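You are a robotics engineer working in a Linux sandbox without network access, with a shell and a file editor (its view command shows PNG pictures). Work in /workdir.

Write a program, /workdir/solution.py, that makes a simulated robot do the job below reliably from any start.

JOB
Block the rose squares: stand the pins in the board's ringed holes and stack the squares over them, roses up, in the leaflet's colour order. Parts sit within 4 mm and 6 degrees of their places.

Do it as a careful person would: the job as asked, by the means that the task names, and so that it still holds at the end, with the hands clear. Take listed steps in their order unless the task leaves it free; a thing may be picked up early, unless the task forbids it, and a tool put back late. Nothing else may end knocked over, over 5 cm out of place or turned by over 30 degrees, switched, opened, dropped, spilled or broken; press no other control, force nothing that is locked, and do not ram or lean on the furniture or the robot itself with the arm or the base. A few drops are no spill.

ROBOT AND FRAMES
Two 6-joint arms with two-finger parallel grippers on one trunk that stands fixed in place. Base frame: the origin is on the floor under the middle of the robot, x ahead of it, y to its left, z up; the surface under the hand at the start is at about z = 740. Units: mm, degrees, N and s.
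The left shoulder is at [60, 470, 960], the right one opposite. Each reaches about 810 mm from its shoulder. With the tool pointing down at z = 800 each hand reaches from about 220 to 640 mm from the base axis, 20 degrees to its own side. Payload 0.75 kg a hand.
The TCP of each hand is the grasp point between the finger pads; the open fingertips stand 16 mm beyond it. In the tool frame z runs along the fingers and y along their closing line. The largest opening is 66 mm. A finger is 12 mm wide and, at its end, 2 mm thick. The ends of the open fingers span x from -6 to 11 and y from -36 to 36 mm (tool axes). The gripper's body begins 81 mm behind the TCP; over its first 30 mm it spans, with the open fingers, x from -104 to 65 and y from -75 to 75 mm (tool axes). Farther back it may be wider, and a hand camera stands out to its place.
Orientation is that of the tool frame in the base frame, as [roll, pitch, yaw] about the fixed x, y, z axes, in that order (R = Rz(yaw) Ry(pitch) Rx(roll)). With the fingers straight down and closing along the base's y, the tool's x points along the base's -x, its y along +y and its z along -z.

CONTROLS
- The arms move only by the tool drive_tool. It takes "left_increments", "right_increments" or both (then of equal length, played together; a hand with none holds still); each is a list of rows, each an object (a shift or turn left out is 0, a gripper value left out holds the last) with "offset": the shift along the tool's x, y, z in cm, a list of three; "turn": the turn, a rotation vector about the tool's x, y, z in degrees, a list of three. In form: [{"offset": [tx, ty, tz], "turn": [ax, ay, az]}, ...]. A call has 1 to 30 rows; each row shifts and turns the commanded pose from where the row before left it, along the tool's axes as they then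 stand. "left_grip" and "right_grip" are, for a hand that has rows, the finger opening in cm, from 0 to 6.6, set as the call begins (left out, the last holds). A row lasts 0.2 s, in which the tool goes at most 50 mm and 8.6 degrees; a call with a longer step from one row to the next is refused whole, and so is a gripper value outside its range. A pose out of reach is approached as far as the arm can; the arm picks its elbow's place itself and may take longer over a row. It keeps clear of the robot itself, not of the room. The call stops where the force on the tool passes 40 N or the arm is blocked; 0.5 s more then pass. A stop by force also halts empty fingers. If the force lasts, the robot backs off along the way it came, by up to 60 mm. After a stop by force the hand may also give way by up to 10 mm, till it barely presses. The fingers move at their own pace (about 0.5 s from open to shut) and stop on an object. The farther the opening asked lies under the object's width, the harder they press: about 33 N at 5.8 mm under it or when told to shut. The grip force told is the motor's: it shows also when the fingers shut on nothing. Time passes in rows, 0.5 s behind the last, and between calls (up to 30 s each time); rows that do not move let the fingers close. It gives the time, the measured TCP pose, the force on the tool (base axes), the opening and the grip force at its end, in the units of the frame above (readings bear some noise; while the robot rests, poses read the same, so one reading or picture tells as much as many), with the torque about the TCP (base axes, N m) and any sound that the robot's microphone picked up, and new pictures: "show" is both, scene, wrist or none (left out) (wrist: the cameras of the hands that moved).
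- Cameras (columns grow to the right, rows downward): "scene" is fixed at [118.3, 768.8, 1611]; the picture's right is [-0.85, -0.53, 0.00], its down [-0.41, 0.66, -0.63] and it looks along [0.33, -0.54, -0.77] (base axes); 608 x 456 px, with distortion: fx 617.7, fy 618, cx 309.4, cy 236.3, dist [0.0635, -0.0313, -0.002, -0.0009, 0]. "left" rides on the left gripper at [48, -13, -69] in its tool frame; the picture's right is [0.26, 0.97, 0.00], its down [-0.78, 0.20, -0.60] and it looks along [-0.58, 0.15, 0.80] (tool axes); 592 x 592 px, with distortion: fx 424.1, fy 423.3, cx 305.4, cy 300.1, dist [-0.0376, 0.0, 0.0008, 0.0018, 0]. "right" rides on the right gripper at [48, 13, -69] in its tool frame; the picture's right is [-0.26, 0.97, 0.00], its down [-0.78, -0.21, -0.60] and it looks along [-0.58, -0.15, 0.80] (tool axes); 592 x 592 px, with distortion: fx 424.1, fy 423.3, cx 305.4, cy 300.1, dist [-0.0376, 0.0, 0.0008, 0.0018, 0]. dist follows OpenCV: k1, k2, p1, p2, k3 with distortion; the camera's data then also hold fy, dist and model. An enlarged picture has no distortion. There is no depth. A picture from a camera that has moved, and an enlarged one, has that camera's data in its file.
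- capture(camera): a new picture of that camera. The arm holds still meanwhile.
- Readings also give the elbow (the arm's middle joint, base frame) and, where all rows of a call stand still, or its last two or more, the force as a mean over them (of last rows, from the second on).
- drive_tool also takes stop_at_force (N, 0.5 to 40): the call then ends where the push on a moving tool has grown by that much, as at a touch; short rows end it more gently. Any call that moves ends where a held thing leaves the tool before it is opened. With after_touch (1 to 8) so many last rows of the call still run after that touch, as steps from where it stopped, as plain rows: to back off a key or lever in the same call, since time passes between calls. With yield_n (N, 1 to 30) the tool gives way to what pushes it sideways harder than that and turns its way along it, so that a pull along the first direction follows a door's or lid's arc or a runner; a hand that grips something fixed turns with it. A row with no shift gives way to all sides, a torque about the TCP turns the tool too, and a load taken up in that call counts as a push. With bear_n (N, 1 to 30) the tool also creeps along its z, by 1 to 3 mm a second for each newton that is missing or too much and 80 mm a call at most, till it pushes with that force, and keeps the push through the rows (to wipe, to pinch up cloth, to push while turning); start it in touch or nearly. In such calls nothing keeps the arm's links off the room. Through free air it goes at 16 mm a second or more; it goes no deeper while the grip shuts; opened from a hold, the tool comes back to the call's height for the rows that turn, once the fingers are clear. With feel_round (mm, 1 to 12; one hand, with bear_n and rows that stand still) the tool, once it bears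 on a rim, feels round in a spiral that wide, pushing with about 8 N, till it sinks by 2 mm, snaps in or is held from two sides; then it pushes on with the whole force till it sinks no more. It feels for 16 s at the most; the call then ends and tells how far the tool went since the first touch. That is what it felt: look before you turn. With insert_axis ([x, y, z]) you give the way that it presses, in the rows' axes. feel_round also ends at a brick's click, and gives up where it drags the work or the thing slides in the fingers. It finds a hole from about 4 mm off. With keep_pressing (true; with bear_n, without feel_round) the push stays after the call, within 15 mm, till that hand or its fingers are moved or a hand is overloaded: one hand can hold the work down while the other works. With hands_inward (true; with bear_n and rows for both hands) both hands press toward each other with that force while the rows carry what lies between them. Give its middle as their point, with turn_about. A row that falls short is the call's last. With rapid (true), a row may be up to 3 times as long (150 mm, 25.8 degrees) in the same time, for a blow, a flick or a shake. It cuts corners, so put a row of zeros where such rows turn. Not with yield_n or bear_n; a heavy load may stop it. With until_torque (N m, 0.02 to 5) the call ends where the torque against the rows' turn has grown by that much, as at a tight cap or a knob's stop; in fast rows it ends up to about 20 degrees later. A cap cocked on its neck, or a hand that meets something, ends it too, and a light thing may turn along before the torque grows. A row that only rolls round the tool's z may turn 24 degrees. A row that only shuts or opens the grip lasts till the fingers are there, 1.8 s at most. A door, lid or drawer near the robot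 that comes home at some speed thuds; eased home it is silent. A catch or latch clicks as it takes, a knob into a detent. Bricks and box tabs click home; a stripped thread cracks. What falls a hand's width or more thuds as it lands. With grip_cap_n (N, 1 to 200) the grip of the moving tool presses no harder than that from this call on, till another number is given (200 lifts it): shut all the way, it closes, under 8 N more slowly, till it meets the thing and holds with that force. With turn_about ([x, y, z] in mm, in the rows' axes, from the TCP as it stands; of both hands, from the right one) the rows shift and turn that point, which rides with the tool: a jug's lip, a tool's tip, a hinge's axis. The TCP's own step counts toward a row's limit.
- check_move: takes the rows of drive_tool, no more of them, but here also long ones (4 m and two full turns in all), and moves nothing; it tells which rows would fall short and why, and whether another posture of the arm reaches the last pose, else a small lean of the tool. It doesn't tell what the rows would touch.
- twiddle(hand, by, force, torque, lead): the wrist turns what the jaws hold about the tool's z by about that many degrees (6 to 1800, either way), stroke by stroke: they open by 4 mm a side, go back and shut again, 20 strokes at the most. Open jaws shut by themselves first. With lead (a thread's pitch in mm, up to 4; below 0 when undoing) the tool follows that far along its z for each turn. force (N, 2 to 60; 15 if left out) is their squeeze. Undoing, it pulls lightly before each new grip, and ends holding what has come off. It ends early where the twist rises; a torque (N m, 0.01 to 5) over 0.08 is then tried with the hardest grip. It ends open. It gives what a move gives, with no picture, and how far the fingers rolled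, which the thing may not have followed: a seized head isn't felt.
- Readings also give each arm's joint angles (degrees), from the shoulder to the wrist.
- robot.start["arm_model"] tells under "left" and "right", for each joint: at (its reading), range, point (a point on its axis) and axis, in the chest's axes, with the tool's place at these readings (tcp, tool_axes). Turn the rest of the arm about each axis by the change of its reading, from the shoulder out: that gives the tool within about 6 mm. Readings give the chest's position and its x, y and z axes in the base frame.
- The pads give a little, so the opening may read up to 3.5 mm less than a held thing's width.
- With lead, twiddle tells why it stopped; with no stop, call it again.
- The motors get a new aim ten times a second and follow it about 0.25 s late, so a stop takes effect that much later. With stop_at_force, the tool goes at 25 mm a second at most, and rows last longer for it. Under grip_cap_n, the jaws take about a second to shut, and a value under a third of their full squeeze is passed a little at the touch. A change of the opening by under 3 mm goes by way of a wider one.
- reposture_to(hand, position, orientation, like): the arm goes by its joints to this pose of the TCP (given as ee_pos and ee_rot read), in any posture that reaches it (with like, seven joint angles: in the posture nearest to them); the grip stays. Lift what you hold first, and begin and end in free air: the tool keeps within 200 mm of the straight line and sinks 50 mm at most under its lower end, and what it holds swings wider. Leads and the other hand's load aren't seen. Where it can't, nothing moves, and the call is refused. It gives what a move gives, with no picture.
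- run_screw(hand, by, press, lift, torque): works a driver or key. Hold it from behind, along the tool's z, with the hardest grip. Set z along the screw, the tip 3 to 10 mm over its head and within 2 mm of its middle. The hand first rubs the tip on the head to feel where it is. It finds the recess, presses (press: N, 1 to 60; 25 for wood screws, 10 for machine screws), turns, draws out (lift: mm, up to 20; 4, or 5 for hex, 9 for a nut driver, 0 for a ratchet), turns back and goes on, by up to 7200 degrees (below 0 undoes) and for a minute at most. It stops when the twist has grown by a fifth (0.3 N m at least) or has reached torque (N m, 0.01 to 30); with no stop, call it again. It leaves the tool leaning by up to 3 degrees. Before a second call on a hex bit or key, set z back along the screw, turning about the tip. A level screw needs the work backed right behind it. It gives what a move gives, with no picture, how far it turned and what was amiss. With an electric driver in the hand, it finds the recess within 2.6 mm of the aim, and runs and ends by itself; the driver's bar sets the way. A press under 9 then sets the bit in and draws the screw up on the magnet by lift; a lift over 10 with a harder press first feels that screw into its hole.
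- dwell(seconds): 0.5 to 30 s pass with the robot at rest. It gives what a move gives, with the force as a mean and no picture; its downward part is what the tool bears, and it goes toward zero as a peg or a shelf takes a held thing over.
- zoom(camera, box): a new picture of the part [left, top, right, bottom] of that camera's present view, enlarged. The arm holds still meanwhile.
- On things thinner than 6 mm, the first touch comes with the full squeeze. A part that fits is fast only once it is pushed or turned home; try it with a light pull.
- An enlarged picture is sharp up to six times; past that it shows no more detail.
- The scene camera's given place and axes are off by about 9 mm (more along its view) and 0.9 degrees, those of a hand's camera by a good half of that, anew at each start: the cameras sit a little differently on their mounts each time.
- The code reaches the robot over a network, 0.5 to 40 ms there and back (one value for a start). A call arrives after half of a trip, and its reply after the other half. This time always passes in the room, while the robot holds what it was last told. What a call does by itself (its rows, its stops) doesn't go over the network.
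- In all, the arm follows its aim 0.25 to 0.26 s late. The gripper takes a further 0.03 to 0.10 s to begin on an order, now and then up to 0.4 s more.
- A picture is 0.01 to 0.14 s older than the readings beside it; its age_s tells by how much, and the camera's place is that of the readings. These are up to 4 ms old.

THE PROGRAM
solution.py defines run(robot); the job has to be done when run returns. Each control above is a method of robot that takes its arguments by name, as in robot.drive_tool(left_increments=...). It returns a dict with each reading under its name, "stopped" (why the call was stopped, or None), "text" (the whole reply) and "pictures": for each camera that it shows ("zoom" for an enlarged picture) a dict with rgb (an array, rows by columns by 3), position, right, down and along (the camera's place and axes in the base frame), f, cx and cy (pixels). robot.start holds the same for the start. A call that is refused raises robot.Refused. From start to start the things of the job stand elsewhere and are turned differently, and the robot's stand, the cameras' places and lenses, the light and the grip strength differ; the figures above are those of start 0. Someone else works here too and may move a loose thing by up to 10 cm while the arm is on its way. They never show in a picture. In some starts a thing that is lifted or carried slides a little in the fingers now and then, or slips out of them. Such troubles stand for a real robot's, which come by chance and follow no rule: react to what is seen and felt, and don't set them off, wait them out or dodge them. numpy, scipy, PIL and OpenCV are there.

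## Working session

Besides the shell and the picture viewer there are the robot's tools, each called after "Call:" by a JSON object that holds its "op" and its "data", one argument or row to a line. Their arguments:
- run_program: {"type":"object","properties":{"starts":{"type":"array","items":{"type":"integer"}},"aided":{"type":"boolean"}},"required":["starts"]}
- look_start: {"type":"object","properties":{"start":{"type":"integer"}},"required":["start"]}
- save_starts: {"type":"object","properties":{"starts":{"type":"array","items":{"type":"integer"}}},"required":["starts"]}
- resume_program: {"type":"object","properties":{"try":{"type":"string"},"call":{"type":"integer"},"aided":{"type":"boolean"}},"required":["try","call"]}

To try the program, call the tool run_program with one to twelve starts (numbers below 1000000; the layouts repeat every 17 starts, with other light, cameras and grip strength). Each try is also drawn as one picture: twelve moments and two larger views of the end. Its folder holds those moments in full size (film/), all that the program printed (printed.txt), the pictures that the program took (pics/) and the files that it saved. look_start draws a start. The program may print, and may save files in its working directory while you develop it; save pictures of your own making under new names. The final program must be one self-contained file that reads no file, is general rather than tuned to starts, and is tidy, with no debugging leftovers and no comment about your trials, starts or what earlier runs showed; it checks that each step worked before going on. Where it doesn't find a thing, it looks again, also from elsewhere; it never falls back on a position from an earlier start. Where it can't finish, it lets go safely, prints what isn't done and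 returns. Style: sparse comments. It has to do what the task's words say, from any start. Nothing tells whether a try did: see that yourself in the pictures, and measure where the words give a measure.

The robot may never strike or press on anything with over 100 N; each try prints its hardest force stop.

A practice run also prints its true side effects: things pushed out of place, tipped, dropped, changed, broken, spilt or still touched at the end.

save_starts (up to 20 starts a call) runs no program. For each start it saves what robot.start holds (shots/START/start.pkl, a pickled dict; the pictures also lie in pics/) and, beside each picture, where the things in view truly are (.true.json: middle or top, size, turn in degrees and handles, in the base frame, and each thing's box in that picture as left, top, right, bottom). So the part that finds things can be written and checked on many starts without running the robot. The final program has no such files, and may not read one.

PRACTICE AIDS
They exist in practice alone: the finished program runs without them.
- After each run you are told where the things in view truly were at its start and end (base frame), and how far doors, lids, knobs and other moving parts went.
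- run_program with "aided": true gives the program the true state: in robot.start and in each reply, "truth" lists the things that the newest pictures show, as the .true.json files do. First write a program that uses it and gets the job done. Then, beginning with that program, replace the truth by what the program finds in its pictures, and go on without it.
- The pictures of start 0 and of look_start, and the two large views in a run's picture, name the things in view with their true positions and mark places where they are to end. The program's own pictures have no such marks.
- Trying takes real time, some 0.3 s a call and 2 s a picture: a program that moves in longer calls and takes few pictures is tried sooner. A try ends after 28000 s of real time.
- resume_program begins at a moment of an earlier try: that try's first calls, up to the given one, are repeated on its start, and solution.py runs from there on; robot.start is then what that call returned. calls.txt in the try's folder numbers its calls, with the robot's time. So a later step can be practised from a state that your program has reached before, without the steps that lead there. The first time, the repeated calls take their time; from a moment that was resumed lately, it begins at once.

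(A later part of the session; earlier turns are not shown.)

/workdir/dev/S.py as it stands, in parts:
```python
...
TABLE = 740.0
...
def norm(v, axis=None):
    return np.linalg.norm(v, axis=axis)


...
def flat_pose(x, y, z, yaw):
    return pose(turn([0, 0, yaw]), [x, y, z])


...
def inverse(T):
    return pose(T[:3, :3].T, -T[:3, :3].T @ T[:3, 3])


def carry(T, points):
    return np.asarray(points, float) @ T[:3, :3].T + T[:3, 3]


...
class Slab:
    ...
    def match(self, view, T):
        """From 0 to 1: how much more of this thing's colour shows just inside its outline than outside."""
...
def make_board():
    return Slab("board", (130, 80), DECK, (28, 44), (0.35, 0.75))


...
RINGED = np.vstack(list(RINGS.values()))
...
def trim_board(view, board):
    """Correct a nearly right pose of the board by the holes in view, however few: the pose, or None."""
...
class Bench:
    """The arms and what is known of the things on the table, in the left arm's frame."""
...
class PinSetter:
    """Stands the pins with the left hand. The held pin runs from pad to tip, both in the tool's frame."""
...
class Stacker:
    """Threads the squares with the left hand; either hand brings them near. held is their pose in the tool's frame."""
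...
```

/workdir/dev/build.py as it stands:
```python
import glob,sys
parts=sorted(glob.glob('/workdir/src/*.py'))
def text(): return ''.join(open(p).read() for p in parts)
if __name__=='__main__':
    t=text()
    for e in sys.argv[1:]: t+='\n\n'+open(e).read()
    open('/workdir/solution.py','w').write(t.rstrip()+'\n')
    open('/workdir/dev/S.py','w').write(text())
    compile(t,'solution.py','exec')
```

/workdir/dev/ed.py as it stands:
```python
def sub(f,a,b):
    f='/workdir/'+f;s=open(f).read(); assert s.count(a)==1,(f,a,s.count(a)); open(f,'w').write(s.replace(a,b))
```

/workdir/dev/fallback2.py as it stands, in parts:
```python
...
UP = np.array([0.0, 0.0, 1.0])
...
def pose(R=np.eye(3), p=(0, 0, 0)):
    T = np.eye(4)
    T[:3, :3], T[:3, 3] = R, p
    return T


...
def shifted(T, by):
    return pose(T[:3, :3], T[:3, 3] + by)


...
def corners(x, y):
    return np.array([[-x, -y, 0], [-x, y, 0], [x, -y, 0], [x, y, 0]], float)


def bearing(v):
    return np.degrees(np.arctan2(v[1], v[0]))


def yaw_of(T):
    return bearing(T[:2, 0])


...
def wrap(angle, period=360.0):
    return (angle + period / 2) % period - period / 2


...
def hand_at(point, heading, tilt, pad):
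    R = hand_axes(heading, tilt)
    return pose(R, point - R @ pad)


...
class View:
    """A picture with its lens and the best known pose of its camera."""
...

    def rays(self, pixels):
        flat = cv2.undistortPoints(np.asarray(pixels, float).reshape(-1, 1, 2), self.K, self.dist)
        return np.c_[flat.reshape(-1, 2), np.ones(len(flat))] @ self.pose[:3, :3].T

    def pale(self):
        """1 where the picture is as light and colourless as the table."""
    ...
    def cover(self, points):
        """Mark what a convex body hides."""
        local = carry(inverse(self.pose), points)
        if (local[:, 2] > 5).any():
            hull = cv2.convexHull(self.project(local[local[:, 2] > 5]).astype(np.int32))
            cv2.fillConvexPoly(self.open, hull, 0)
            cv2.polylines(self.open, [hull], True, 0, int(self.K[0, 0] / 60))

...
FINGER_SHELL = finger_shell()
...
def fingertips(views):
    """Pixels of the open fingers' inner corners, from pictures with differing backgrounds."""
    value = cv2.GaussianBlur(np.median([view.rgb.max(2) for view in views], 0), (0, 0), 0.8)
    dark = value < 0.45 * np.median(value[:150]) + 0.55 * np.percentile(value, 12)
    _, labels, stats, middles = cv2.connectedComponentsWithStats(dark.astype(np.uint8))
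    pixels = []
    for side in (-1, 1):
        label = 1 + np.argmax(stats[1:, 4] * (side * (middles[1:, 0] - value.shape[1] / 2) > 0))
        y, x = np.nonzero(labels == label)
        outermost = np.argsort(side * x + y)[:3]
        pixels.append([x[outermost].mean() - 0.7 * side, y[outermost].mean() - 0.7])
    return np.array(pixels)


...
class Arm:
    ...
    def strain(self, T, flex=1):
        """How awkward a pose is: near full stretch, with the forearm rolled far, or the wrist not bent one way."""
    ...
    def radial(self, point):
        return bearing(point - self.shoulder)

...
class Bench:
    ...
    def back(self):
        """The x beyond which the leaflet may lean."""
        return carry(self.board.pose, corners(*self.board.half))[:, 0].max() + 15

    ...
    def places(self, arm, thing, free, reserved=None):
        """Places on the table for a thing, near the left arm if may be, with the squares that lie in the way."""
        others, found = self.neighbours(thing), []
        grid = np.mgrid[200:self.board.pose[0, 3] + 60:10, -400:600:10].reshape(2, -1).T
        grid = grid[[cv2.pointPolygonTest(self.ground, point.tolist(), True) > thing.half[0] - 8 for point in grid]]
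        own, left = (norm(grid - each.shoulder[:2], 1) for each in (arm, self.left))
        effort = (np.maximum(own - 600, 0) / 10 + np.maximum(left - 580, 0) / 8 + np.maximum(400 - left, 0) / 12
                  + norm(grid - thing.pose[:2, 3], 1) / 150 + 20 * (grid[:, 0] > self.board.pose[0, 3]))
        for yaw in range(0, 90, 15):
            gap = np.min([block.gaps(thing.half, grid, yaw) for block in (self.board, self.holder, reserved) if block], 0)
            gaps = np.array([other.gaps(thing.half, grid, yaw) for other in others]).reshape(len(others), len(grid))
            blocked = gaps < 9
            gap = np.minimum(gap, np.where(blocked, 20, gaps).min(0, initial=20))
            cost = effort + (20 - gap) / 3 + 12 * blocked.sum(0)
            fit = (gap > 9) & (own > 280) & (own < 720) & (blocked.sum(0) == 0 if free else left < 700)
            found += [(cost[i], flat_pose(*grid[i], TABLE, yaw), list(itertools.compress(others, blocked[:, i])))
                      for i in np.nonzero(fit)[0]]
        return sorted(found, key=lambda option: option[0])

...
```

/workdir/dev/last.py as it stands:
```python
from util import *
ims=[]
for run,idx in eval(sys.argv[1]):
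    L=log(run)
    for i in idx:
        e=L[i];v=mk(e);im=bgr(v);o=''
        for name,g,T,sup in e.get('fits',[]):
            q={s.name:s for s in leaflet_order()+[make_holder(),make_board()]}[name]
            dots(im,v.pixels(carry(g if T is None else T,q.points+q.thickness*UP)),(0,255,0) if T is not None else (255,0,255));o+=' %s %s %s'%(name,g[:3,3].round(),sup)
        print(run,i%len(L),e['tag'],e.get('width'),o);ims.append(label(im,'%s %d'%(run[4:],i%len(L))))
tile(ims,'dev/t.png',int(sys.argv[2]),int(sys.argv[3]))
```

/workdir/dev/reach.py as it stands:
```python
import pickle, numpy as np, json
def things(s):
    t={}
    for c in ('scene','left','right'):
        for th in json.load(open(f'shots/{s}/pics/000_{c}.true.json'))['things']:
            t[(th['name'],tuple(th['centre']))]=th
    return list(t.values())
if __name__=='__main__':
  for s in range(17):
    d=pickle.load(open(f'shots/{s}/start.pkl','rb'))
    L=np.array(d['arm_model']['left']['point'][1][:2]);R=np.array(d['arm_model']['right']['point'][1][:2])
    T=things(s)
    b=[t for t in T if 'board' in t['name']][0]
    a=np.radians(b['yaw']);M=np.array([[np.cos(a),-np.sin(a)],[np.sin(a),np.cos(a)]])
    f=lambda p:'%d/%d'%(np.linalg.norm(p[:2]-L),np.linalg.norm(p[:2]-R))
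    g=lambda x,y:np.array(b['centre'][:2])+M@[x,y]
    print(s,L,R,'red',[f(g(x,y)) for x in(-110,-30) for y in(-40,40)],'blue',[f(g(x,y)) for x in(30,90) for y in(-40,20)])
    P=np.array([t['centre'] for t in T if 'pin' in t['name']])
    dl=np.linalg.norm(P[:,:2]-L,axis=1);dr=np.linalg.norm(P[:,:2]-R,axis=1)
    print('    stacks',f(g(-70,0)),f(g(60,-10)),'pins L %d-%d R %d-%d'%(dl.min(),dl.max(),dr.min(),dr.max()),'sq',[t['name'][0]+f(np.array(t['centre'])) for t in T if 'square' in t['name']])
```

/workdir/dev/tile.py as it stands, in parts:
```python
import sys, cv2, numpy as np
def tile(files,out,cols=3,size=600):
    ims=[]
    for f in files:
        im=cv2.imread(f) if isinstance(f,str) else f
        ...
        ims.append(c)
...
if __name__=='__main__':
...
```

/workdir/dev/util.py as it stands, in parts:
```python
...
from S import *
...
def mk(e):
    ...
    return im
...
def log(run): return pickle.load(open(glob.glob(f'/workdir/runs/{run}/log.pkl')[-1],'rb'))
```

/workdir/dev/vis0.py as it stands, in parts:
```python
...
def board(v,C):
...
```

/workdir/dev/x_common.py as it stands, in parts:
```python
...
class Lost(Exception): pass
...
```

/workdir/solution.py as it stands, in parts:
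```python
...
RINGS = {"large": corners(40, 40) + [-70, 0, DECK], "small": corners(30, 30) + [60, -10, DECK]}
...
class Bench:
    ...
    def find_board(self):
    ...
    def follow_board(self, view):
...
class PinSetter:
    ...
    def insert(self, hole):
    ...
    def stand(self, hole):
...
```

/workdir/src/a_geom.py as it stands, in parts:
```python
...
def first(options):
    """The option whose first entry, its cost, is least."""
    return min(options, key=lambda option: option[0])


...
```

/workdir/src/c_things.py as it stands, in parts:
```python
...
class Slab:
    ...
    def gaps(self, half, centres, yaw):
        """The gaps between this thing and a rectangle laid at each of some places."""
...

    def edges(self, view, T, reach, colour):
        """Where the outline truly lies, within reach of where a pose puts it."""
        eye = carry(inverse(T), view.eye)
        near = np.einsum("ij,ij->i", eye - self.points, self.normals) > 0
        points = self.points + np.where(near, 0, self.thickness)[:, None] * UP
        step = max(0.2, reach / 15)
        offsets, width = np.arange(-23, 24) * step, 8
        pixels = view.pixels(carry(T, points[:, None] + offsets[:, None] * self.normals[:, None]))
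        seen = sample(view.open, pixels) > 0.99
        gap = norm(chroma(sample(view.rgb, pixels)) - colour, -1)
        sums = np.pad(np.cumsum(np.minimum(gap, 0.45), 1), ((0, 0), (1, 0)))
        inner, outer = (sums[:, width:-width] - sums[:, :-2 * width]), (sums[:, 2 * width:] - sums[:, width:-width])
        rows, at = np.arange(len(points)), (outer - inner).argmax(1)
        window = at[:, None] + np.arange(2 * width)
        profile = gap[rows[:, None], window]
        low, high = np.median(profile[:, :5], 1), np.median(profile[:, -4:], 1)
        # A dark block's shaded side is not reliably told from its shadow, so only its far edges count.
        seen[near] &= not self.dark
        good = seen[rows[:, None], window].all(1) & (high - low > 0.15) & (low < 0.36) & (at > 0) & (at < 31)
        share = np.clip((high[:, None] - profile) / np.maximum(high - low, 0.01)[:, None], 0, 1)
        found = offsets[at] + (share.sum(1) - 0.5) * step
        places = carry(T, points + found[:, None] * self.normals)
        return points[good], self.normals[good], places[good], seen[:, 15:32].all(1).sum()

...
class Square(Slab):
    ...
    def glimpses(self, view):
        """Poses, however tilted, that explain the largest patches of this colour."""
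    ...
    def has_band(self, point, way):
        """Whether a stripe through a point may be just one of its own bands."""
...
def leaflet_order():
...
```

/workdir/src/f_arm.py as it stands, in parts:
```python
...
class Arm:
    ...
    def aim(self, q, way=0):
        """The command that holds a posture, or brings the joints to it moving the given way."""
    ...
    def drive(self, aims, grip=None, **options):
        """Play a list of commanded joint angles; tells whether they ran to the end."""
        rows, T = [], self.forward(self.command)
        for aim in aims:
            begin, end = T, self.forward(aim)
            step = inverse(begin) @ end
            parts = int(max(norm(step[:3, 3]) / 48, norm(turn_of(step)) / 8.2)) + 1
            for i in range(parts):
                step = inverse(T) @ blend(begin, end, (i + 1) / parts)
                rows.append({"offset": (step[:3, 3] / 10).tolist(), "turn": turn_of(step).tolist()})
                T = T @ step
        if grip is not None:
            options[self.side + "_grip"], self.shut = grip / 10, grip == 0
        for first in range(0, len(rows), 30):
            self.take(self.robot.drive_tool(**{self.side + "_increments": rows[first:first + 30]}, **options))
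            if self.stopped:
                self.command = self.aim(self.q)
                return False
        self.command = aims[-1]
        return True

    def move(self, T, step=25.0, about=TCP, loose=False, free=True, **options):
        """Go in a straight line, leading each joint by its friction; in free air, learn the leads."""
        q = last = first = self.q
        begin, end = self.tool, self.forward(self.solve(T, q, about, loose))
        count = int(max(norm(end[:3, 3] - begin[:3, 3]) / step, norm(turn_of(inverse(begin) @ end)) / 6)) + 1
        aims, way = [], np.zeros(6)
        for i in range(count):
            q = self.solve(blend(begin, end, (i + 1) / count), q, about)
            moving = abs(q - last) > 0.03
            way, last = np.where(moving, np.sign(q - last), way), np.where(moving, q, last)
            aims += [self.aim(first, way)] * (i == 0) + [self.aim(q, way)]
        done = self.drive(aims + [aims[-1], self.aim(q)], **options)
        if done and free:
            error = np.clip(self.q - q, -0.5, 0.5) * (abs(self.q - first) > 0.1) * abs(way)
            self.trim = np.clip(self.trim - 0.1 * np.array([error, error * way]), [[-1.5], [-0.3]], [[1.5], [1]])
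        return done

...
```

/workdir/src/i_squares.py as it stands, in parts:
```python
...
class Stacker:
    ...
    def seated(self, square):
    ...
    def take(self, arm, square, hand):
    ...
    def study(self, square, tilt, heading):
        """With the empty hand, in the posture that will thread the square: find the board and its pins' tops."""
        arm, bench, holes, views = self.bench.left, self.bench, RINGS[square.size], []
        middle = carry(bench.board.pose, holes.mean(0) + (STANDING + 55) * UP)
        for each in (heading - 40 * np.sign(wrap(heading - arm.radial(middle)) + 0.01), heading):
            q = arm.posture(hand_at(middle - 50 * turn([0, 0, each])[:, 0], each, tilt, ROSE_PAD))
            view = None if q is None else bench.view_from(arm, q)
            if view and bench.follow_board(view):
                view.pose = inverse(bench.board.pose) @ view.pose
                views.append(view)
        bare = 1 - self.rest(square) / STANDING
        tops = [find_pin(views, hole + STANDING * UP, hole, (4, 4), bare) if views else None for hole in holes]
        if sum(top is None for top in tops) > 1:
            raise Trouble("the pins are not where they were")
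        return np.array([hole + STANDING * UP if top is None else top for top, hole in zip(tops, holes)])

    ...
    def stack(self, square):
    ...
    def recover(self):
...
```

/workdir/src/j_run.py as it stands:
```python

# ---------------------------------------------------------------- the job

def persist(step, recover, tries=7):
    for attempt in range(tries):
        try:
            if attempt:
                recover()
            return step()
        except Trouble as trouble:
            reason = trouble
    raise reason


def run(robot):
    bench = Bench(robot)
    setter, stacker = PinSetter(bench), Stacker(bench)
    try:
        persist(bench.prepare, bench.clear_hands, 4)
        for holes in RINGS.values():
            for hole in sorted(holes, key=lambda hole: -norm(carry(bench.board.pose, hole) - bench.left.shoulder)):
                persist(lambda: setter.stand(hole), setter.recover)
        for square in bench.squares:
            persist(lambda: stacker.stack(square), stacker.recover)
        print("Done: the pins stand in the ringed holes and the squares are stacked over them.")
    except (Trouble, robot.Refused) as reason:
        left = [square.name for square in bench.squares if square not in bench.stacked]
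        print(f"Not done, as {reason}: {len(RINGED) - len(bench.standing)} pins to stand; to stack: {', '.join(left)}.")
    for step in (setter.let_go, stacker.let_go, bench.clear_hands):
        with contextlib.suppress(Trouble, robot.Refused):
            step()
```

```bash
cd /workdir && cat > dev/x13.py <<'E'
PinSetter.tip_shows=property(lambda s:False)
PinSetter.length_in_view=lambda s,tilt:min(73,43/np.sin(np.radians(tilt)))
def _no_stack(self,q): raise Lost()
Stacker.stack=_no_stack
Bench_sweep=Bench.sweep
def _sw(self,near,stands=((430,0),(340,25),(340,-25))):
    return [] if TAG[0]=='after' else Bench_sweep(self,near,stands)
Bench.sweep=_sw
E
python3 dev/build.py dev/x_common.py dev/x10.py dev/x13.py
```

```text
(no output)
```

Call:
{"op": "run_program", "data": {
  "starts": [6,15,0],
  "aided": true
}}

```text
start 6: the program ran to its end; ended at 501 s after 407 calls; force stops 0; side effects: none; picture: runs/037_start6/film.png
truly, at the start (base frame, mm): blocking board middle [634.0, 97.0, 752.0], turned -88.0 degrees; blocking pin middle [388.0, 89.0, 789.0], turned -87.0 degrees; blocking pin middle [424.0, 90.0, 789.0], turned -87.0 degrees; blocking pin middle [390.0, 49.0, 789.0], turned -87.0 degrees; blocking pin middle [426.0, 50.0, 789.0], turned -87.0 degrees; large rose square middle [456.0, 240.0, 747.0], turned -29.0 degrees; large rose square middle [648.0, -191.0, 747.0], turned -19.0 degrees; large rose square middle [680.0, 309.0, 747.0], turned -18.0 degrees; large rose square middle [436.0, -146.0, 747.0], turned -1.0 degrees; blocking pin middle [392.0, 9.0, 789.0], turned -87.0 degrees; blocking pin middle [428.0, 11.0, 789.0], turned -87.0 degrees; blocking pin middle [394.0, -31.0, 789.0], turned -87.0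 degrees; blocking pin middle [430.0, -29.0, 789.0], turned -87.0 degrees; small rose square middle [435.0, -336.0, 747.0], turned -147.0 degrees; small rose square middle [591.0, 450.0, 747.0], turned -174.0 degrees; small rose square middle [609.0, -338.0, 747.0], turned 92.0 degrees
truly, at the end (base frame, mm): blocking board middle [633.0, 98.0, 752.0], turned -88.0 degrees; blocking pin middle [672.0, 129.0, 789.0], turned -67.0 degrees; blocking pin middle [590.0, 206.0, 790.0], turned -69.0 degrees; large rose square middle [456.0, 240.0, 747.0], turned -29.0 degrees; large rose square middle [648.0, -191.0, 747.0], turned -19.0 degrees; large rose square middle [680.0, 309.0, 747.0], turned -18.0 degrees; large rose square middle [436.0, -146.0, 747.0], turned -1.0 degrees; blocking pin middle [657.0, 8.0, 789.0], turned -82.0 degrees; blocking pin middle [654.0, 68.0, 789.0], turned -71.0 degrees; blocking pin middle [595.0, 7.0, 790.0], turned -73.0 degrees; blocking pin middle [594.0, 66.0, 789.0], turned -78.0 degrees; small rose square middle [435.0, -336.0, 747.0], turned -147.0 degrees; small rose square middle [591.0, 450.0, 747.0], turned -174.0 degrees; small rose square middle [609.0, -338.0, 747.0], turned 92.0 degrees; pin block middle [407.0, 31.0, 752.0], turned -87.0 degrees; leaflet middle [873.0, 105.0, 873.0], turned -92.0 degrees
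2 1 1 1 3 1 1 1 LOST 84
84 501

start 15: the program ran to its end; ended at 481 s after 393 calls; force stops 0; side effects: none; picture: runs/037_start15/film.png
truly, at the start (base frame, mm): blocking board middle [644.0, 103.0, 752.0], turned -99.0 degrees; blocking pin middle [413.0, 171.0, 789.0], turned -86.0 degrees; blocking pin middle [449.0, 174.0, 789.0], turned -86.0 degrees; blocking pin middle [416.0, 132.0, 789.0], turned -86.0 degrees; blocking pin middle [452.0, 134.0, 789.0], turned -86.0 degrees; large rose square middle [461.0, 291.0, 747.0], turned -109.0 degrees; large rose square middle [667.0, -132.0, 747.0], turned -116.0 degrees; large rose square middle [654.0, 342.0, 747.0], turned -157.0 degrees; large rose square middle [487.0, -124.0, 747.0], turned 20.0 degrees; blocking pin middle [419.0, 92.0, 789.0], turned -86.0 degrees; blocking pin middle [455.0, 94.0, 789.0], turned -86.0 degrees; blocking pin middle [422.0, 52.0, 789.0], turned -86.0 degrees; blocking pin middle [458.0, 54.0, 789.0], turned -86.0 degrees; small rose square middle [428.0, -266.0, 747.0], turned -59.0 degrees; small rose square middle [494.0, 479.0, 747.0], turned 84.0 degrees; small rose square middle [625.0, -292.0, 747.0], turned 5.0 degrees
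truly, at the end (base frame, mm): blocking board middle [644.0, 103.0, 752.0], turned -99.0 degrees; blocking pin middle [687.0, 126.0, 789.0], turned -80.0 degrees; blocking pin middle [700.0, 206.0, 789.0], turned -69.0 degrees; blocking pin middle [608.0, 140.0, 790.0], turned -75.0 degrees; blocking pin middle [621.0, 218.0, 789.0], turned -68.0 degrees; large rose square middle [461.0, 291.0, 747.0], turned -109.0 degrees; large rose square middle [667.0, -132.0, 747.0], turned -116.0 degrees; large rose square middle [654.0, 342.0, 747.0], turned -157.0 degrees; large rose square middle [487.0, -124.0, 747.0], turned 20.0 degrees; blocking pin middle [650.0, 11.0, 789.0], turned -113.0 degrees; blocking pin middle [658.0, 71.0, 790.0], turned -77.0 degrees; blocking pin middle [591.0, 20.0, 789.0], turned -83.0 degrees; blocking pin middle [600.0, 79.0, 789.0], turned -78.0 degrees; small rose square middle [428.0, -266.0, 747.0], turned -59.0 degrees; small rose square middle [494.0, 479.0, 747.0], turned 84.0 degrees; small rose square middle [625.0, -292.0, 747.0], turned 5.0 degrees
1 1 1 1 2 1 1 1 LOST 79
79 481

start 0: the program ran to its end; ended at 429 s after 356 calls; force stops 0; side effects: none; picture: runs/037_start0/film.png
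truly, at the start (base frame, mm): blocking board middle [524.0, 151.0, 752.0], turned 179.0 degrees; blocking pin middle [304.0, 206.0, 789.0], turned -97.0 degrees; blocking pin middle [339.0, 201.0, 789.0], turned -97.0 degrees; blocking pin middle [299.0, 166.0, 789.0], turned -97.0 degrees; blocking pin middle [334.0, 161.0, 789.0], turned -97.0 degrees; large rose square middle [357.0, 409.0, 747.0], turned 87.0 degrees; large rose square middle [515.0, -69.0, 747.0], turned 151.0 degrees; large rose square middle [552.0, 332.0, 747.0], turned -145.0 degrees; large rose square middle [333.0, -56.0, 747.0], turned -85.0 degrees; blocking pin middle [293.0, 126.0, 789.0], turned -97.0 degrees; blocking pin middle [329.0, 122.0, 789.0], turned -97.0 degrees; blocking pin middle [288.0, 87.0, 789.0], turned -97.0 degrees; blocking pin middle [324.0, 82.0, 789.0], turned -97.0 degrees; small rose square middle [352.0, -235.0, 747.0], turned 138.0 degrees; small rose square middle [638.0, 495.0, 747.0], turned 133.0 degrees; small rose square middle [609.0, -226.0, 747.0], turned 118.0 degrees
truly, at the end (base frame, mm): blocking board middle [524.0, 151.0, 752.0], turned 179.0 degrees; blocking pin middle [632.0, 110.0, 790.0], turned -77.0 degrees; blocking pin middle [552.0, 112.0, 790.0], turned -84.0 degrees; blocking pin middle [634.0, 189.0, 789.0], turned -72.0 degrees; blocking pin middle [554.0, 192.0, 790.0], turned -79.0 degrees; large rose square middle [357.0, 409.0, 747.0], turned 87.0 degrees; large rose square middle [515.0, -69.0, 747.0], turned 151.0 degrees; large rose square middle [552.0, 332.0, 747.0], turned -145.0 degrees; blocking pin middle [495.0, 193.0, 790.0], turned -78.0 degrees; blocking pin middle [433.0, 133.0, 789.0], turned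 -83.0 degrees; blocking pin middle [433.0, 194.0, 790.0], turned -79.0 degrees; small rose square middle [352.0, -235.0, 747.0], turned 138.0 degrees; small rose square middle [638.0, 495.0, 747.0], turned 133.0 degrees; small rose square middle [609.0, -226.0, 747.0], turned 118.0 degrees; pin block middle [318.0, 141.0, 752.0], turned -97.0 degrees; mobile spiral middle [369.0, -464.0, 754.0], turned -90.0 degrees
1 1 1 1 1 1 1 1 LOST 75
75 429
```

```bash
cd /workdir && python3 dev/last.py "[('037_start6',[-1]),('037_start0',[-1])]" 2 600; ls runs/037_start6 runs/037_start6/film; grep -n "z \* UP" src/i_squares.py
```

```text
037_start6 83 pin 19.8 
037_start0 74 pin 19.7 
runs/037_start6:
calls.txt
film
film.png
log.pkl
moves.pkl
pics
printed.txt
solution.py

runs/037_start6/film:
00_0s.png
01_25s.png
02_55s.png
03_78s.png
04_101s.png
05_125s.png
06_164s.png
07_203s.png
08_253s.png
09_315s.png
10_411s.png
11_501s.png
168:        guesses = [shifted(square.pose, z * UP) for z in (0, -4, 4)]
199:        guesses = [shifted(arm.tool @ pivoted(self.held, ROSE_PAD, [0, angle, 0]), z * UP)
```

View /workdir/runs/037_start6/film.png

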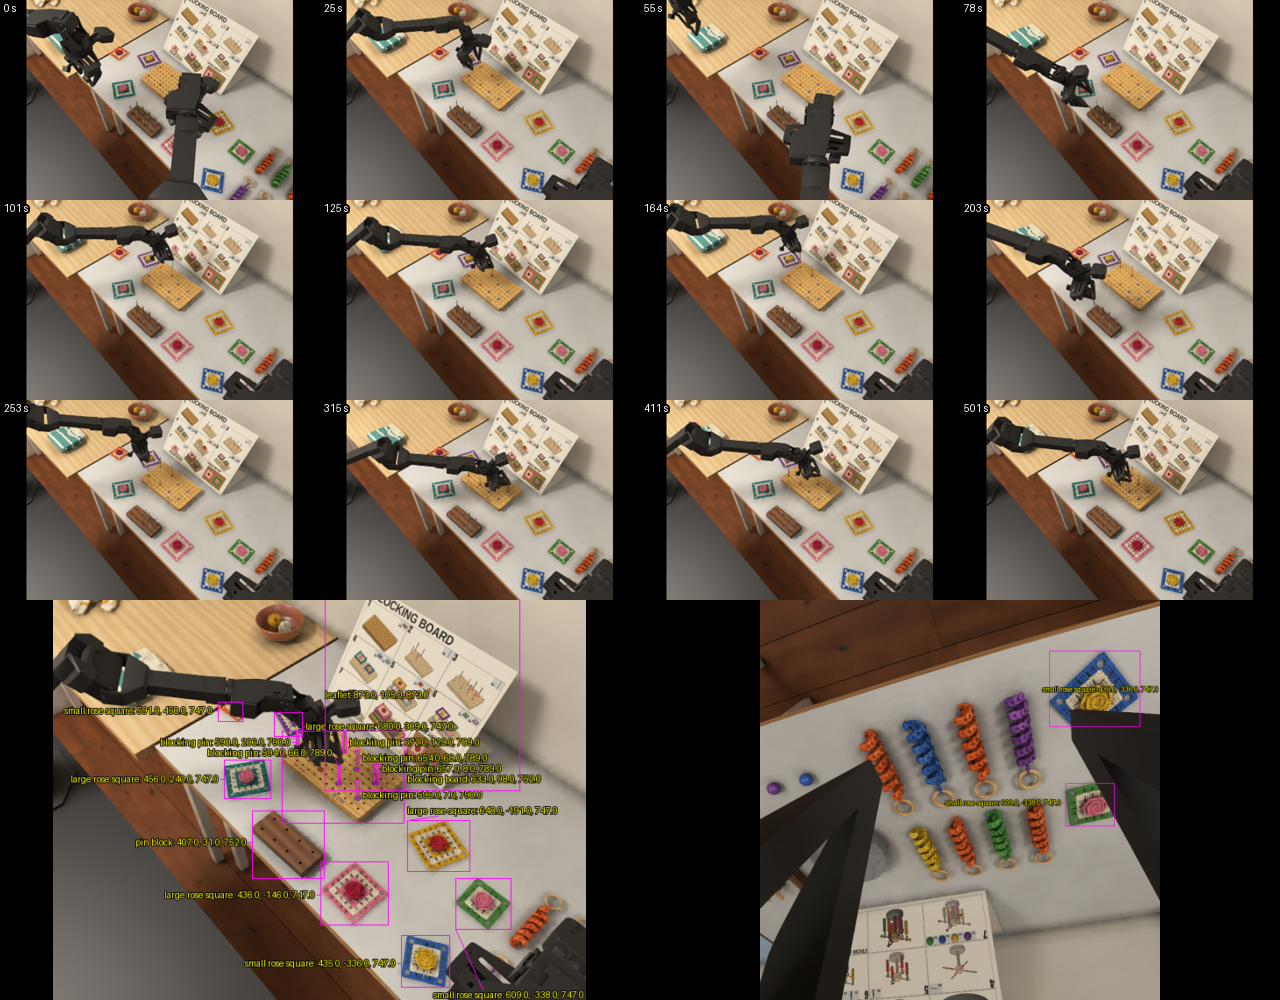

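```bash
cd /workdir && cat > dev/t_pins.py <<'E'
from util import *
for run in sys.argv[1:]:
    L=log(run);seen={}
    for i,e in enumerate(L):
        for t in e['truth']:
            if 'board' in t['name']: B=flat_pose(*t['centre'][:2],TABLE,t['yaw'])
    for i,e in enumerate(L):
        for t in e['truth']:
            if t['name']=='blocking pin':
                p=carry(inverse(B),np.array(t['centre'],float));d=norm(RINGED[:,:2]-p[:2],1)
                if d.min()<6 and t['centre'][2]<795: seen[int(d.argmin())]=(i,round(float(d.min()),1),t['centre'][2],t['tilt'])
    print(run,len(L),sorted(seen.items()))
E
cd dev && python3 t_pins.py 037_start6 037_start15 037_start0
```

```text
037_start6 84 [(0, (83, 1.0, 790.0, 2)), (1, (83, 1.2, 789.0, 0)), (2, (83, 1.1, 790.0, 3)), (3, (83, 0.4, 789.0, 0)), (4, (83, 0.6, 789.0, 0)), (5, (83, 0.7, 789.0, 0)), (6, (83, 1.2, 790.0, 3)), (7, (83, 1.2, 789.0, 0))]
037_start15 79 [(0, (78, 0.7, 789.0, 0)), (1, (78, 0.9, 789.0, 0)), (2, (78, 1.6, 790.0, 2)), (3, (78, 1.3, 789.0, 0)), (4, (78, 0.7, 789.0, 0)), (5, (78, 1.3, 790.0, 2)), (6, (78, 0.7, 789.0, 0)), (7, (78, 0.3, 789.0, 0))]
037_start0 75 [(0, (74, 0.7, 789.0, 0)), (1, (74, 1.6, 790.0, 3)), (2, (74, 1.7, 790.0, 2)), (3, (74, 2.0, 790.0, 2)), (4, (74, 1.5, 790.0, 2)), (5, (74, 2.2, 790.0, 2)), (6, (74, 2.2, 790.0, 3)), (7, (74, 0.8, 789.0, 0))]
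```

```bash
cd /workdir && cat dev/moved.py; cat > dev/t_bm.py <<'E'
from util import *
import collections
C=collections.Counter();ms=[]
for d in sorted(glob.glob('/workdir/runs/0[123]*_start*')):
    run=d.split('/')[-1]
    try: L=log(run)
    except Exception: continue
    last=None;n=0
    for i,e in enumerate(L):
        for t in e.get('truth',[]) or []:
            if 'board' in t['name']:
                c=np.array(t['centre'][:2],float);n+=1
                if last is not None and norm(c-last)>5: print(run,i,e['tag'],(c-last),e.get('width'))
                last=c
    C['runs']+=n>20
    if run[:3] in('035','036'):
        for i,e in enumerate(L):
            if e['tag'] in('cal','pin','after') or e['width']<60: continue
            for name,g,T,sup in e.get('fits',[])[-1:]:
                if T is not None and 'square' in name and T[2,3]>755:
                    v=mk(e);B=trim_board(v,e['board']);C[name,B is not None]+=1
                    ms.append(make_board().match(v,e['board']))
print(C);print(np.percentile(ms,[0,2,10,50,90]))
E
cd dev && time python3 t_bm.py
```

```text
from util import *
# list jumps of things between pictures (squares and board), by the truth
for run in sys.argv[1:]:
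    L=log(run);known=[];print(run)
    for i,e in enumerate(L):
        for t in e.get('truth',[]):
            if 'pin' in t['name']: continue
            c=np.array(t['centre']);same=[k for k in known if k[0]==t['name'] and norm(k[1]-c)<2.5]
            if not same:
                if i and (c[2]<750 or 'board' in t['name']): print('  ',i,e['tag'],e.get('side'),t['name'][:5],c,t['yaw'],t['tilt'])
                known.append((t['name'],c))
    H=[(i,e['holder'][:2,3]) for i,e in enumerate(L) if e.get('holder') is not None]
    for a,b in zip(H,H[1:]):
        if norm(a[1]-b[1])>8: print('   holder',b[0],a[1].round(),b[1].round())Traceback (most recent call last):
  File "/workdir/dev/t_bm.py", line 10, in <module>
    for t in e.get('truth',[]) or []:
             ^^^^^
AttributeError: 'str' object has no attribute 'get'

real	0m0.691s
user	0m0.796s
sys	0m0.088s
```

```bash
cd /workdir/dev && sed -i 's/    last=None;n=0/    if not isinstance(L,list) or not L or not isinstance(L[0],dict): continue\n    last=None;n=0/' t_bm.py && time python3 t_bm.py
```

```text
031_start10 29 pin [-13.  77.] 65.9
Counter({'runs': 79, ('blue square', True): 25, ('pink square', True): 25, ('teal square', True): 23, ('yellow square', True): 23, ('orange square', True): 23, ('purple square', True): 23, ('green square', True): 23})
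[0.16 0.23 0.36 0.9  0.98]
real	0m39.389s
user	0m36.040s
sys	0m3.912s
```

```bash
cd /workdir && cat > /tmp/e3.py <<'E'
import sys,re,glob; sys.path.insert(0,'/workdir/dev')
from ed import sub
sub('src/i_squares.py','''                bench.follow_board(view)
                if self.seated(square):''','''                if not bench.follow_board(view):
                    bench.find_board()
                if self.seated(square):''')
sub('src/f_arm.py','''        for first in range(0, len(rows), 30):
            self.take(self.robot.drive_tool(**{self.side + "_increments": rows[first:first + 30]}, **options))''','''        for i in range(0, len(rows), 30):
            self.take(self.robot.drive_tool(**{self.side + "_increments": rows[i:i + 30]}, **options))''')
sub('src/f_arm.py','q = last = first = self.q','q = last = outset = self.q')
sub('src/f_arm.py','[self.aim(first, way)]','[self.aim(outset, way)]')
sub('src/f_arm.py','(abs(self.q - first) > 0.1)','(abs(self.q - outset) > 0.1)')
for f in glob.glob('/workdir/src/*.py'):
    s=open(f).read();s=re.sub(r'\bfirst\(','cheapest(',s);open(f,'w').write(s)
sub('src/a_geom.py','''    """The option whose first entry, its cost, is least."""
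''','''    """An option's first entry is its cost."""
''')
open('/workdir/src/j_run.py','w').write('''# ---------------------------------------------------------------- the job

# A fit that breaks down on a poor picture is met like any other trouble.
SETBACKS = (Trouble, ValueError, cv2.error)


def persist(step, recover, tries=7):
    for attempt in range(tries):
        try:
            if attempt:
                recover()
            return step()
        except SETBACKS as reason:
            if attempt == tries - 1:
                raise
            print(f"Trying again, as {reason}.")


def run(robot):
    bench = Bench(robot)
    setter, stacker = PinSetter(bench), Stacker(bench)
    try:
        persist(bench.prepare, bench.clear_hands, 4)
        for holes in RINGS.values():
            for hole in sorted(holes, key=lambda hole: -norm(carry(bench.board.pose, hole) - bench.left.shoulder)):
                persist(lambda: setter.stand(hole), setter.recover)
        for square in bench.squares:
            persist(lambda: stacker.stack(square), stacker.recover)
        print("Done: the pins stand in the ringed holes and the squares are stacked over them.")
    except (*SETBACKS, robot.Refused) as reason:
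        pins = len(RINGED) - len(bench.standing)
        squares = ", ".join(square.name for square in bench.squares if square not in bench.stacked)
        print(f"Not done, as {reason}. Pins still to stand: {pins}. Still to stack: {squares}.")
    for step in (setter.let_go, stacker.let_go, bench.clear_hands):
        with contextlib.suppress(*SETBACKS, robot.Refused):
            step()
''')
E
python3 /tmp/e3.py && python3 dev/build.py && awk 'length>120{print FILENAME":"FNR": "length": "$0}' src/*.py; python3 - <<'E'
import ast,re
s=open('/workdir/solution.py').read();t=ast.parse(s)
names=set()
for n in ast.walk(t):
    if isinstance(n,(ast.FunctionDef,ast.ClassDef)): names.add(n.name)
for n in t.body:
    if isinstance(n,ast.Assign):
        for x in ast.walk(n.targets[0]):
            if isinstance(x,ast.Name): names.add(x.id)
for n in ast.walk(t):
    if isinstance(n,ast.Attribute) and isinstance(n.ctx,ast.Store): names.add(n.attr)
print('unused',[n for n in names if len(re.findall(r'\b'+n+r'\b',s))<2])
for f in ast.walk(t):
    if isinstance(f,ast.FunctionDef):
        st={x.id for x in ast.walk(f) if isinstance(x,ast.Name) and isinstance(x.ctx,ast.Store)}|{a.arg for a in f.args.args}
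        ld={x.id for x in ast.walk(f) if isinstance(x,ast.Name) and isinstance(x.ctx,ast.Load)}
        u=st-ld-{'_','self'}
        if u: print(f.name,u)
print([s[:m.start()].count('\n') for m in re.finditer(r'\n{4,}',s)], s.count('\n'))
print(re.findall(r'#.*',s))
E
```

```text
src/c_things.py:56: 126:         pixels = view.pixels(carry(T, np.array([rim - 5 * normals, rim + 5 * normals - np.outer(~far, self.thickness * UP)])))
src/c_things.py:65: 125:         return (abs((centres - self.pose[:2, 3]) @ axes) - self.half @ abs(own.T @ axes) - half @ abs(other.T @ axes)).max(1)
src/c_things.py:133: 121:         """1 if the thing shows at this pose, else 0. Dark wood has to stand out all round, to be told from the floor."""
src/c_things.py:159: 122:         hulls = [cv2.convexHull(patch) for patch in cv2.findContours(mask, cv2.RETR_EXTERNAL, cv2.CHAIN_APPROX_SIMPLE)[0]]
src/c_things.py:163: 128:                 found = cv2.solvePnPGeneric(corners(*self.half)[[0, 1, 3, 2]], quad, view.K, view.dist, flags=cv2.SOLVEPNP_IPPE)
src/c_things.py:171: 121:         return self.gaps(np.zeros(2), point[None, :2], 0)[0] < 5 and abs(wrap(bearing(way) - yaw_of(self.pose), 90)) < 10
src/f_arm.py:127: 122:             view.cover(carry(self.tool, (FINGER_SHELL + [0, self.width / 2, 0]) * [1, side, 1])[FINGER_SHELL[:, 2] > -62])
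src/g_job.py:156: 122:             gap = np.min([block.gaps(thing.half, grid, yaw) for block in (self.board, self.holder, reserved) if block], 0)
src/h_pins.py:179: 122:                 cost, pin = cheapest([(0, None)] + [(-score, pin) for score, pin in found if pin[0, 0] < bench.back() - 15
src/h_pins.py:191: 122:         """The best way to take a loose pin, so that it can be stood if may be: cost, tilt, length and the hand's pose."""
src/h_pins.py:223: 125:         if cost > UNFIT and bench.stocked and bench.gap(pin[:1]) < 20 and bench.board.gaps(np.zeros(2), pin[:1, :2], 0) > 25:
src/h_pins.py:257: 127:             T, again = (hand_at(place, arm.radial(place) + swerve, lean, middle) for lean in (max(self.tilt - 90, limit), -38))
src/i_squares.py:92: 122:         return [arm for arm in (self.bench.left, self.bench.right) if norm((square.pose[:3, 3] - arm.shoulder)[:2]) < 760]
src/i_squares.py:143: 122:         clear = list(itertools.takewhile(lambda T: arm.strain(T) < np.inf and self.bench.gap(carry(T, points)) > 14, way))
src/i_squares.py:220: 121:             hands = [shifted(under, 24 * out), under, pose(R, middle + half * (2 * lift @ out - out) - R @ [2.5, 0, -2])]
unused ['rays']
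[] 1875
['# ---------------------------------------------------------------- geometry', '# ---------------------------------------------------------------- pictures', '# ---------------------------------------------------------------- flat things', "# A dark block's shaded side is not reliably told from its shadow, so only its far edges count.", "# ---------------------------------------------------------------- the board's holes", '# ---------------------------------------------------------------- pins in pictures', "# ---------------------------------------------------------------- the hand's shape", '# Sections of a finger: z, its span in x, and its span in y beyond half the opening.', '# ---------------------------------------------------------------- the arms', "# Degrees by which a joint's command leads it: per millimetre of the hand's lever, and against its friction.", '# ---------------------------------------------------------------- the workplace', "# A stand is the camera's distance, and the hand's swerve and tilt.", '# ---------------------------------------------------------------- the pins', '# A pin drawn askew jams and lifts the block: take it as it leans, and stand it upright first.', '# The tip has met the board, which tells how far the pin stands out.', '# ---------------------------------------------------------------- the squares', '# ---------------------------------------------------------------- the job', '# A fit that breaks down on a poor picture is met like any other trouble.']
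```

```bash
cd /workdir && cat > /tmp/e4.py <<'E'
import sys; sys.path.insert(0,'/workdir/dev')
from ed import sub
sub('src/b_cam.py','''    def rays(self, pixels):
        flat = cv2.undistortPoints(np.asarray(pixels, float).reshape(-1, 1, 2), self.K, self.dist)
        return np.c_[flat.reshape(-1, 2), np.ones(len(flat))] @ self.pose[:3, :3].T

''','')
sub('src/c_things.py','''        pixels = view.pixels(carry(T, np.array([rim - 5 * normals, rim + 5 * normals - np.outer(~far, self.thickness * UP)])))
''','''        outside = rim + 5 * normals - np.outer(~far, self.thickness * UP)
        pixels = view.pixels(carry(T, np.array([rim - 5 * normals, outside])))
''')
sub('src/c_things.py','''        return (abs((centres - self.pose[:2, 3]) @ axes) - self.half @ abs(own.T @ axes) - half @ abs(other.T @ axes)).max(1)
''','''        extent = self.half @ abs(own.T @ axes) + half @ abs(other.T @ axes)
        return (abs((centres - self.pose[:2, 3]) @ axes) - extent).max(1)
''')
sub('src/c_things.py','Dark wood has to stand out all round, to be told from the floor.','Dark wood has to stand out all round, unlike the floor.')
sub('src/c_things.py','''        hulls = [cv2.convexHull(patch) for patch in cv2.findContours(mask, cv2.RETR_EXTERNAL, cv2.CHAIN_APPROX_SIMPLE)[0]]
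        for hull in sorted(hulls, key=cv2.contourArea, reverse=True)[:4]:''','''        patches, _ = cv2.findContours(mask, cv2.RETR_EXTERNAL, cv2.CHAIN_APPROX_SIMPLE)
        outline = corners(*self.half)[[0, 1, 3, 2]]
        for hull in sorted(map(cv2.convexHull, patches), key=cv2.contourArea, reverse=True)[:4]:''')
sub('src/c_things.py','cv2.solvePnPGeneric(corners(*self.half)[[0, 1, 3, 2]], quad,','cv2.solvePnPGeneric(outline, quad,')
sub('src/c_things.py','''        return self.gaps(np.zeros(2), point[None, :2], 0)[0] < 5 and abs(wrap(bearing(way) - yaw_of(self.pose), 90)) < 10
''','''        return self.distance(point) < 5 and abs(wrap(bearing(way) - yaw_of(self.pose), 90)) < 10
''')
sub('src/c_things.py','''    def edges(self, view, T, reach, colour):''','''    def distance(self, point):
        return self.gaps(np.zeros(2), point[None, :2], 0)[0]

    def edges(self, view, T, reach, colour):''')
sub('src/f_arm.py','''        for side in (-1, 1):
            view.cover(carry(self.tool, (FINGER_SHELL + [0, self.width / 2, 0]) * [1, side, 1])[FINGER_SHELL[:, 2] > -62])
''','''        finger = FINGER_SHELL[FINGER_SHELL[:, 2] > -62] + [0, self.width / 2, 0]
        for side in (-1, 1):
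            view.cover(carry(self.tool, finger * [1, side, 1]))
''')
sub('src/g_job.py','''        for yaw in range(0, 90, 15):
            gap = np.min([block.gaps(thing.half, grid, yaw) for block in (self.board, self.holder, reserved) if block], 0)
''','''        blocks = [block for block in (self.board, self.holder, reserved) if block]
        for yaw in range(0, 90, 15):
            gap = np.min([block.gaps(thing.half, grid, yaw) for block in blocks], 0)
''')
sub('src/h_pins.py','''                cost, pin = cheapest([(0, None)] + [(-score, pin) for score, pin in found if pin[0, 0] < bench.back() - 15
                                                 and not any(square.has_band(*pin) for square in bench.squares)])
                if -cost < 0.35:
                    break
                if norm((pin[0] - point)[:2]) < 40:
                    if -cost > 0.4 and len(views) > 2 or -cost > 0.55 and len(views) > 1:
''','''                found = [(score, pin) for score, pin in found if pin[0, 0] < bench.back() - 15
                         and not any(square.has_band(*pin) for square in bench.squares)]
                score, pin = max(found, key=lambda option: option[0], default=(0, None))
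                if score < 0.35:
                    break
                if norm((pin[0] - point)[:2]) < 40:
                    if score > 0.4 and len(views) > 2 or score > 0.55 and len(views) > 1:
''')
sub('src/h_pins.py','''"""The best way to take a loose pin, so that it can be stood if may be: cost, tilt, length and the hand's pose."""''','''"""The best way to take a loose pin, fit to stand it if may be: cost, tilt, length and the hand's pose."""''')
sub('src/h_pins.py','bench.board.gaps(np.zeros(2), pin[:1, :2], 0) > 25','bench.board.distance(pin[0]) > 25')
sub('src/h_pins.py','''            T, again = (hand_at(place, arm.radial(place) + swerve, lean, middle) for lean in (max(self.tilt - 90, limit), -38))
''','''            heading = arm.radial(place) + swerve
            T, again = (hand_at(place, heading, lean, middle) for lean in (max(self.tilt - 90, limit), -38))
''')
sub('src/i_squares.py','''        return [arm for arm in (self.bench.left, self.bench.right) if norm((square.pose[:3, 3] - arm.shoulder)[:2]) < 760]
''','''        arms = self.bench.left, self.bench.right
        return [arm for arm in arms if norm(square.pose[:2, 3] - arm.shoulder[:2]) < 760]
''')
sub('src/i_squares.py','''        clear = list(itertools.takewhile(lambda T: arm.strain(T) < np.inf and self.bench.gap(carry(T, points)) > 14, way))
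''','''        clear = list(itertools.takewhile(
            lambda T: arm.strain(T) < np.inf and self.bench.gap(carry(T, points)) > 14, way))
''')
sub('src/i_squares.py','''            hands = [shifted(under, 24 * out), under, pose(R, middle + half * (2 * lift @ out - out) - R @ [2.5, 0, -2])]
''','''            raised = pose(R, middle + half * (2 * lift @ out - out) - R @ [2.5, 0, -2])
            hands = [shifted(under, 24 * out), under, raised]
''')
E
python3 /tmp/e4.py && python3 dev/build.py && awk 'length>120{print FILENAME":"FNR": "length": "$0}' src/*.py; grep -n "cheapest" solution.py | wc -l; grep -n "open(\|pickle\|truth\|print(" solution.py; cat dev/t_seek.py | head -30; cat > dev/t_same.py <<'E'
# old build against new build on the refactored pieces
from util import *
import fallback2 as O, S as N
L=log('036_start53')
for i in (149,152,160):
    e=L[i];v=mk(e);w=O.View.__new__(O.View);w.__dict__.update(v.__dict__)
    a,b=N.leaflet_order()[-1],O.leaflet_order()[-1]
    T=e['fits'][0][1] if e.get('fits') else e['board'];a.pose=b.pose=T
    print(a.match(v,T),b.match(w,T),len(list(a.glimpses(v))),len(list(b.glimpses(w))),a.gaps(np.ones(2)*30,np.array([[300.,10]]),20),b.gaps(np.ones(2)*30,np.array([[300.,10]]),20),a.has_band(T[:3,3],T[:3,0]),b.has_band(T[:3,3],T[:3,0]))
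E
cd dev && python3 t_same.py
```

```text
17
1864:            print(f"Trying again, as {reason}.")
1877:        print("Done: the pins stand in the ringed holes and the squares are stacked over them.")
1881:        print(f"Not done, as {reason}. Pins still to stand: {pins}. Still to stack: {squares}.")
from util import *
for run,ids in eval(sys.argv[1]):
    L=log(run)
    for i in ids:
        V=[mk(e) for e in L[i:i+3]];e=L[i];b=make_board();b.pose=e['board'];h=make_holder();h.pose=e['holder']
        tr=[t for t in e['truth'] if t['name']=='blocking pin']
        for t in tr:
            if t['tilt']<8:
                for v in V: v.cover(np.array(t['centre'])+42*UP+np.vstack([3*circle(6),3*circle(6)-STANDING*UP]))
        c=[t['centre'] for t in tr if 8<t['tilt']<170];c=np.array(c[0]) if c else np.zeros(3)
        pt=V[0].eye+(V[0].pose[:3,:3]@[0,-.26,.966])*260
        f=sorted(loose_pins(V,pt,[b,h]),key=lambda o:-o[0]);print(run,i,c,pt.round())
        seen=[]
        for s,p in f:
            if all(norm(p[0]-q)>15 for q in seen) and len(seen)<3: seen.append(p[0]);print('   %.2f'%s,p[0].round(),p[1].round(2),np.array([stripe_scores(v,p[None])[0] for v in V]).round(2))
0.6145862727970272 0.6145862727970272 2 2 [73.54] [73.54] True True
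0.6123929704938617 0.6123929704938617 6 6 [190.32] [190.32] True True
0.884094106739965 0.884094106739965 2 2 [184.35] [184.35] True True
```

```bash
cd /workdir && python3 dev/build.py && cp solution.py dev/fallback3.py && md5sum solution.py
```

```text
a2073ec524de1e679c786e306d510819  solution.py
```

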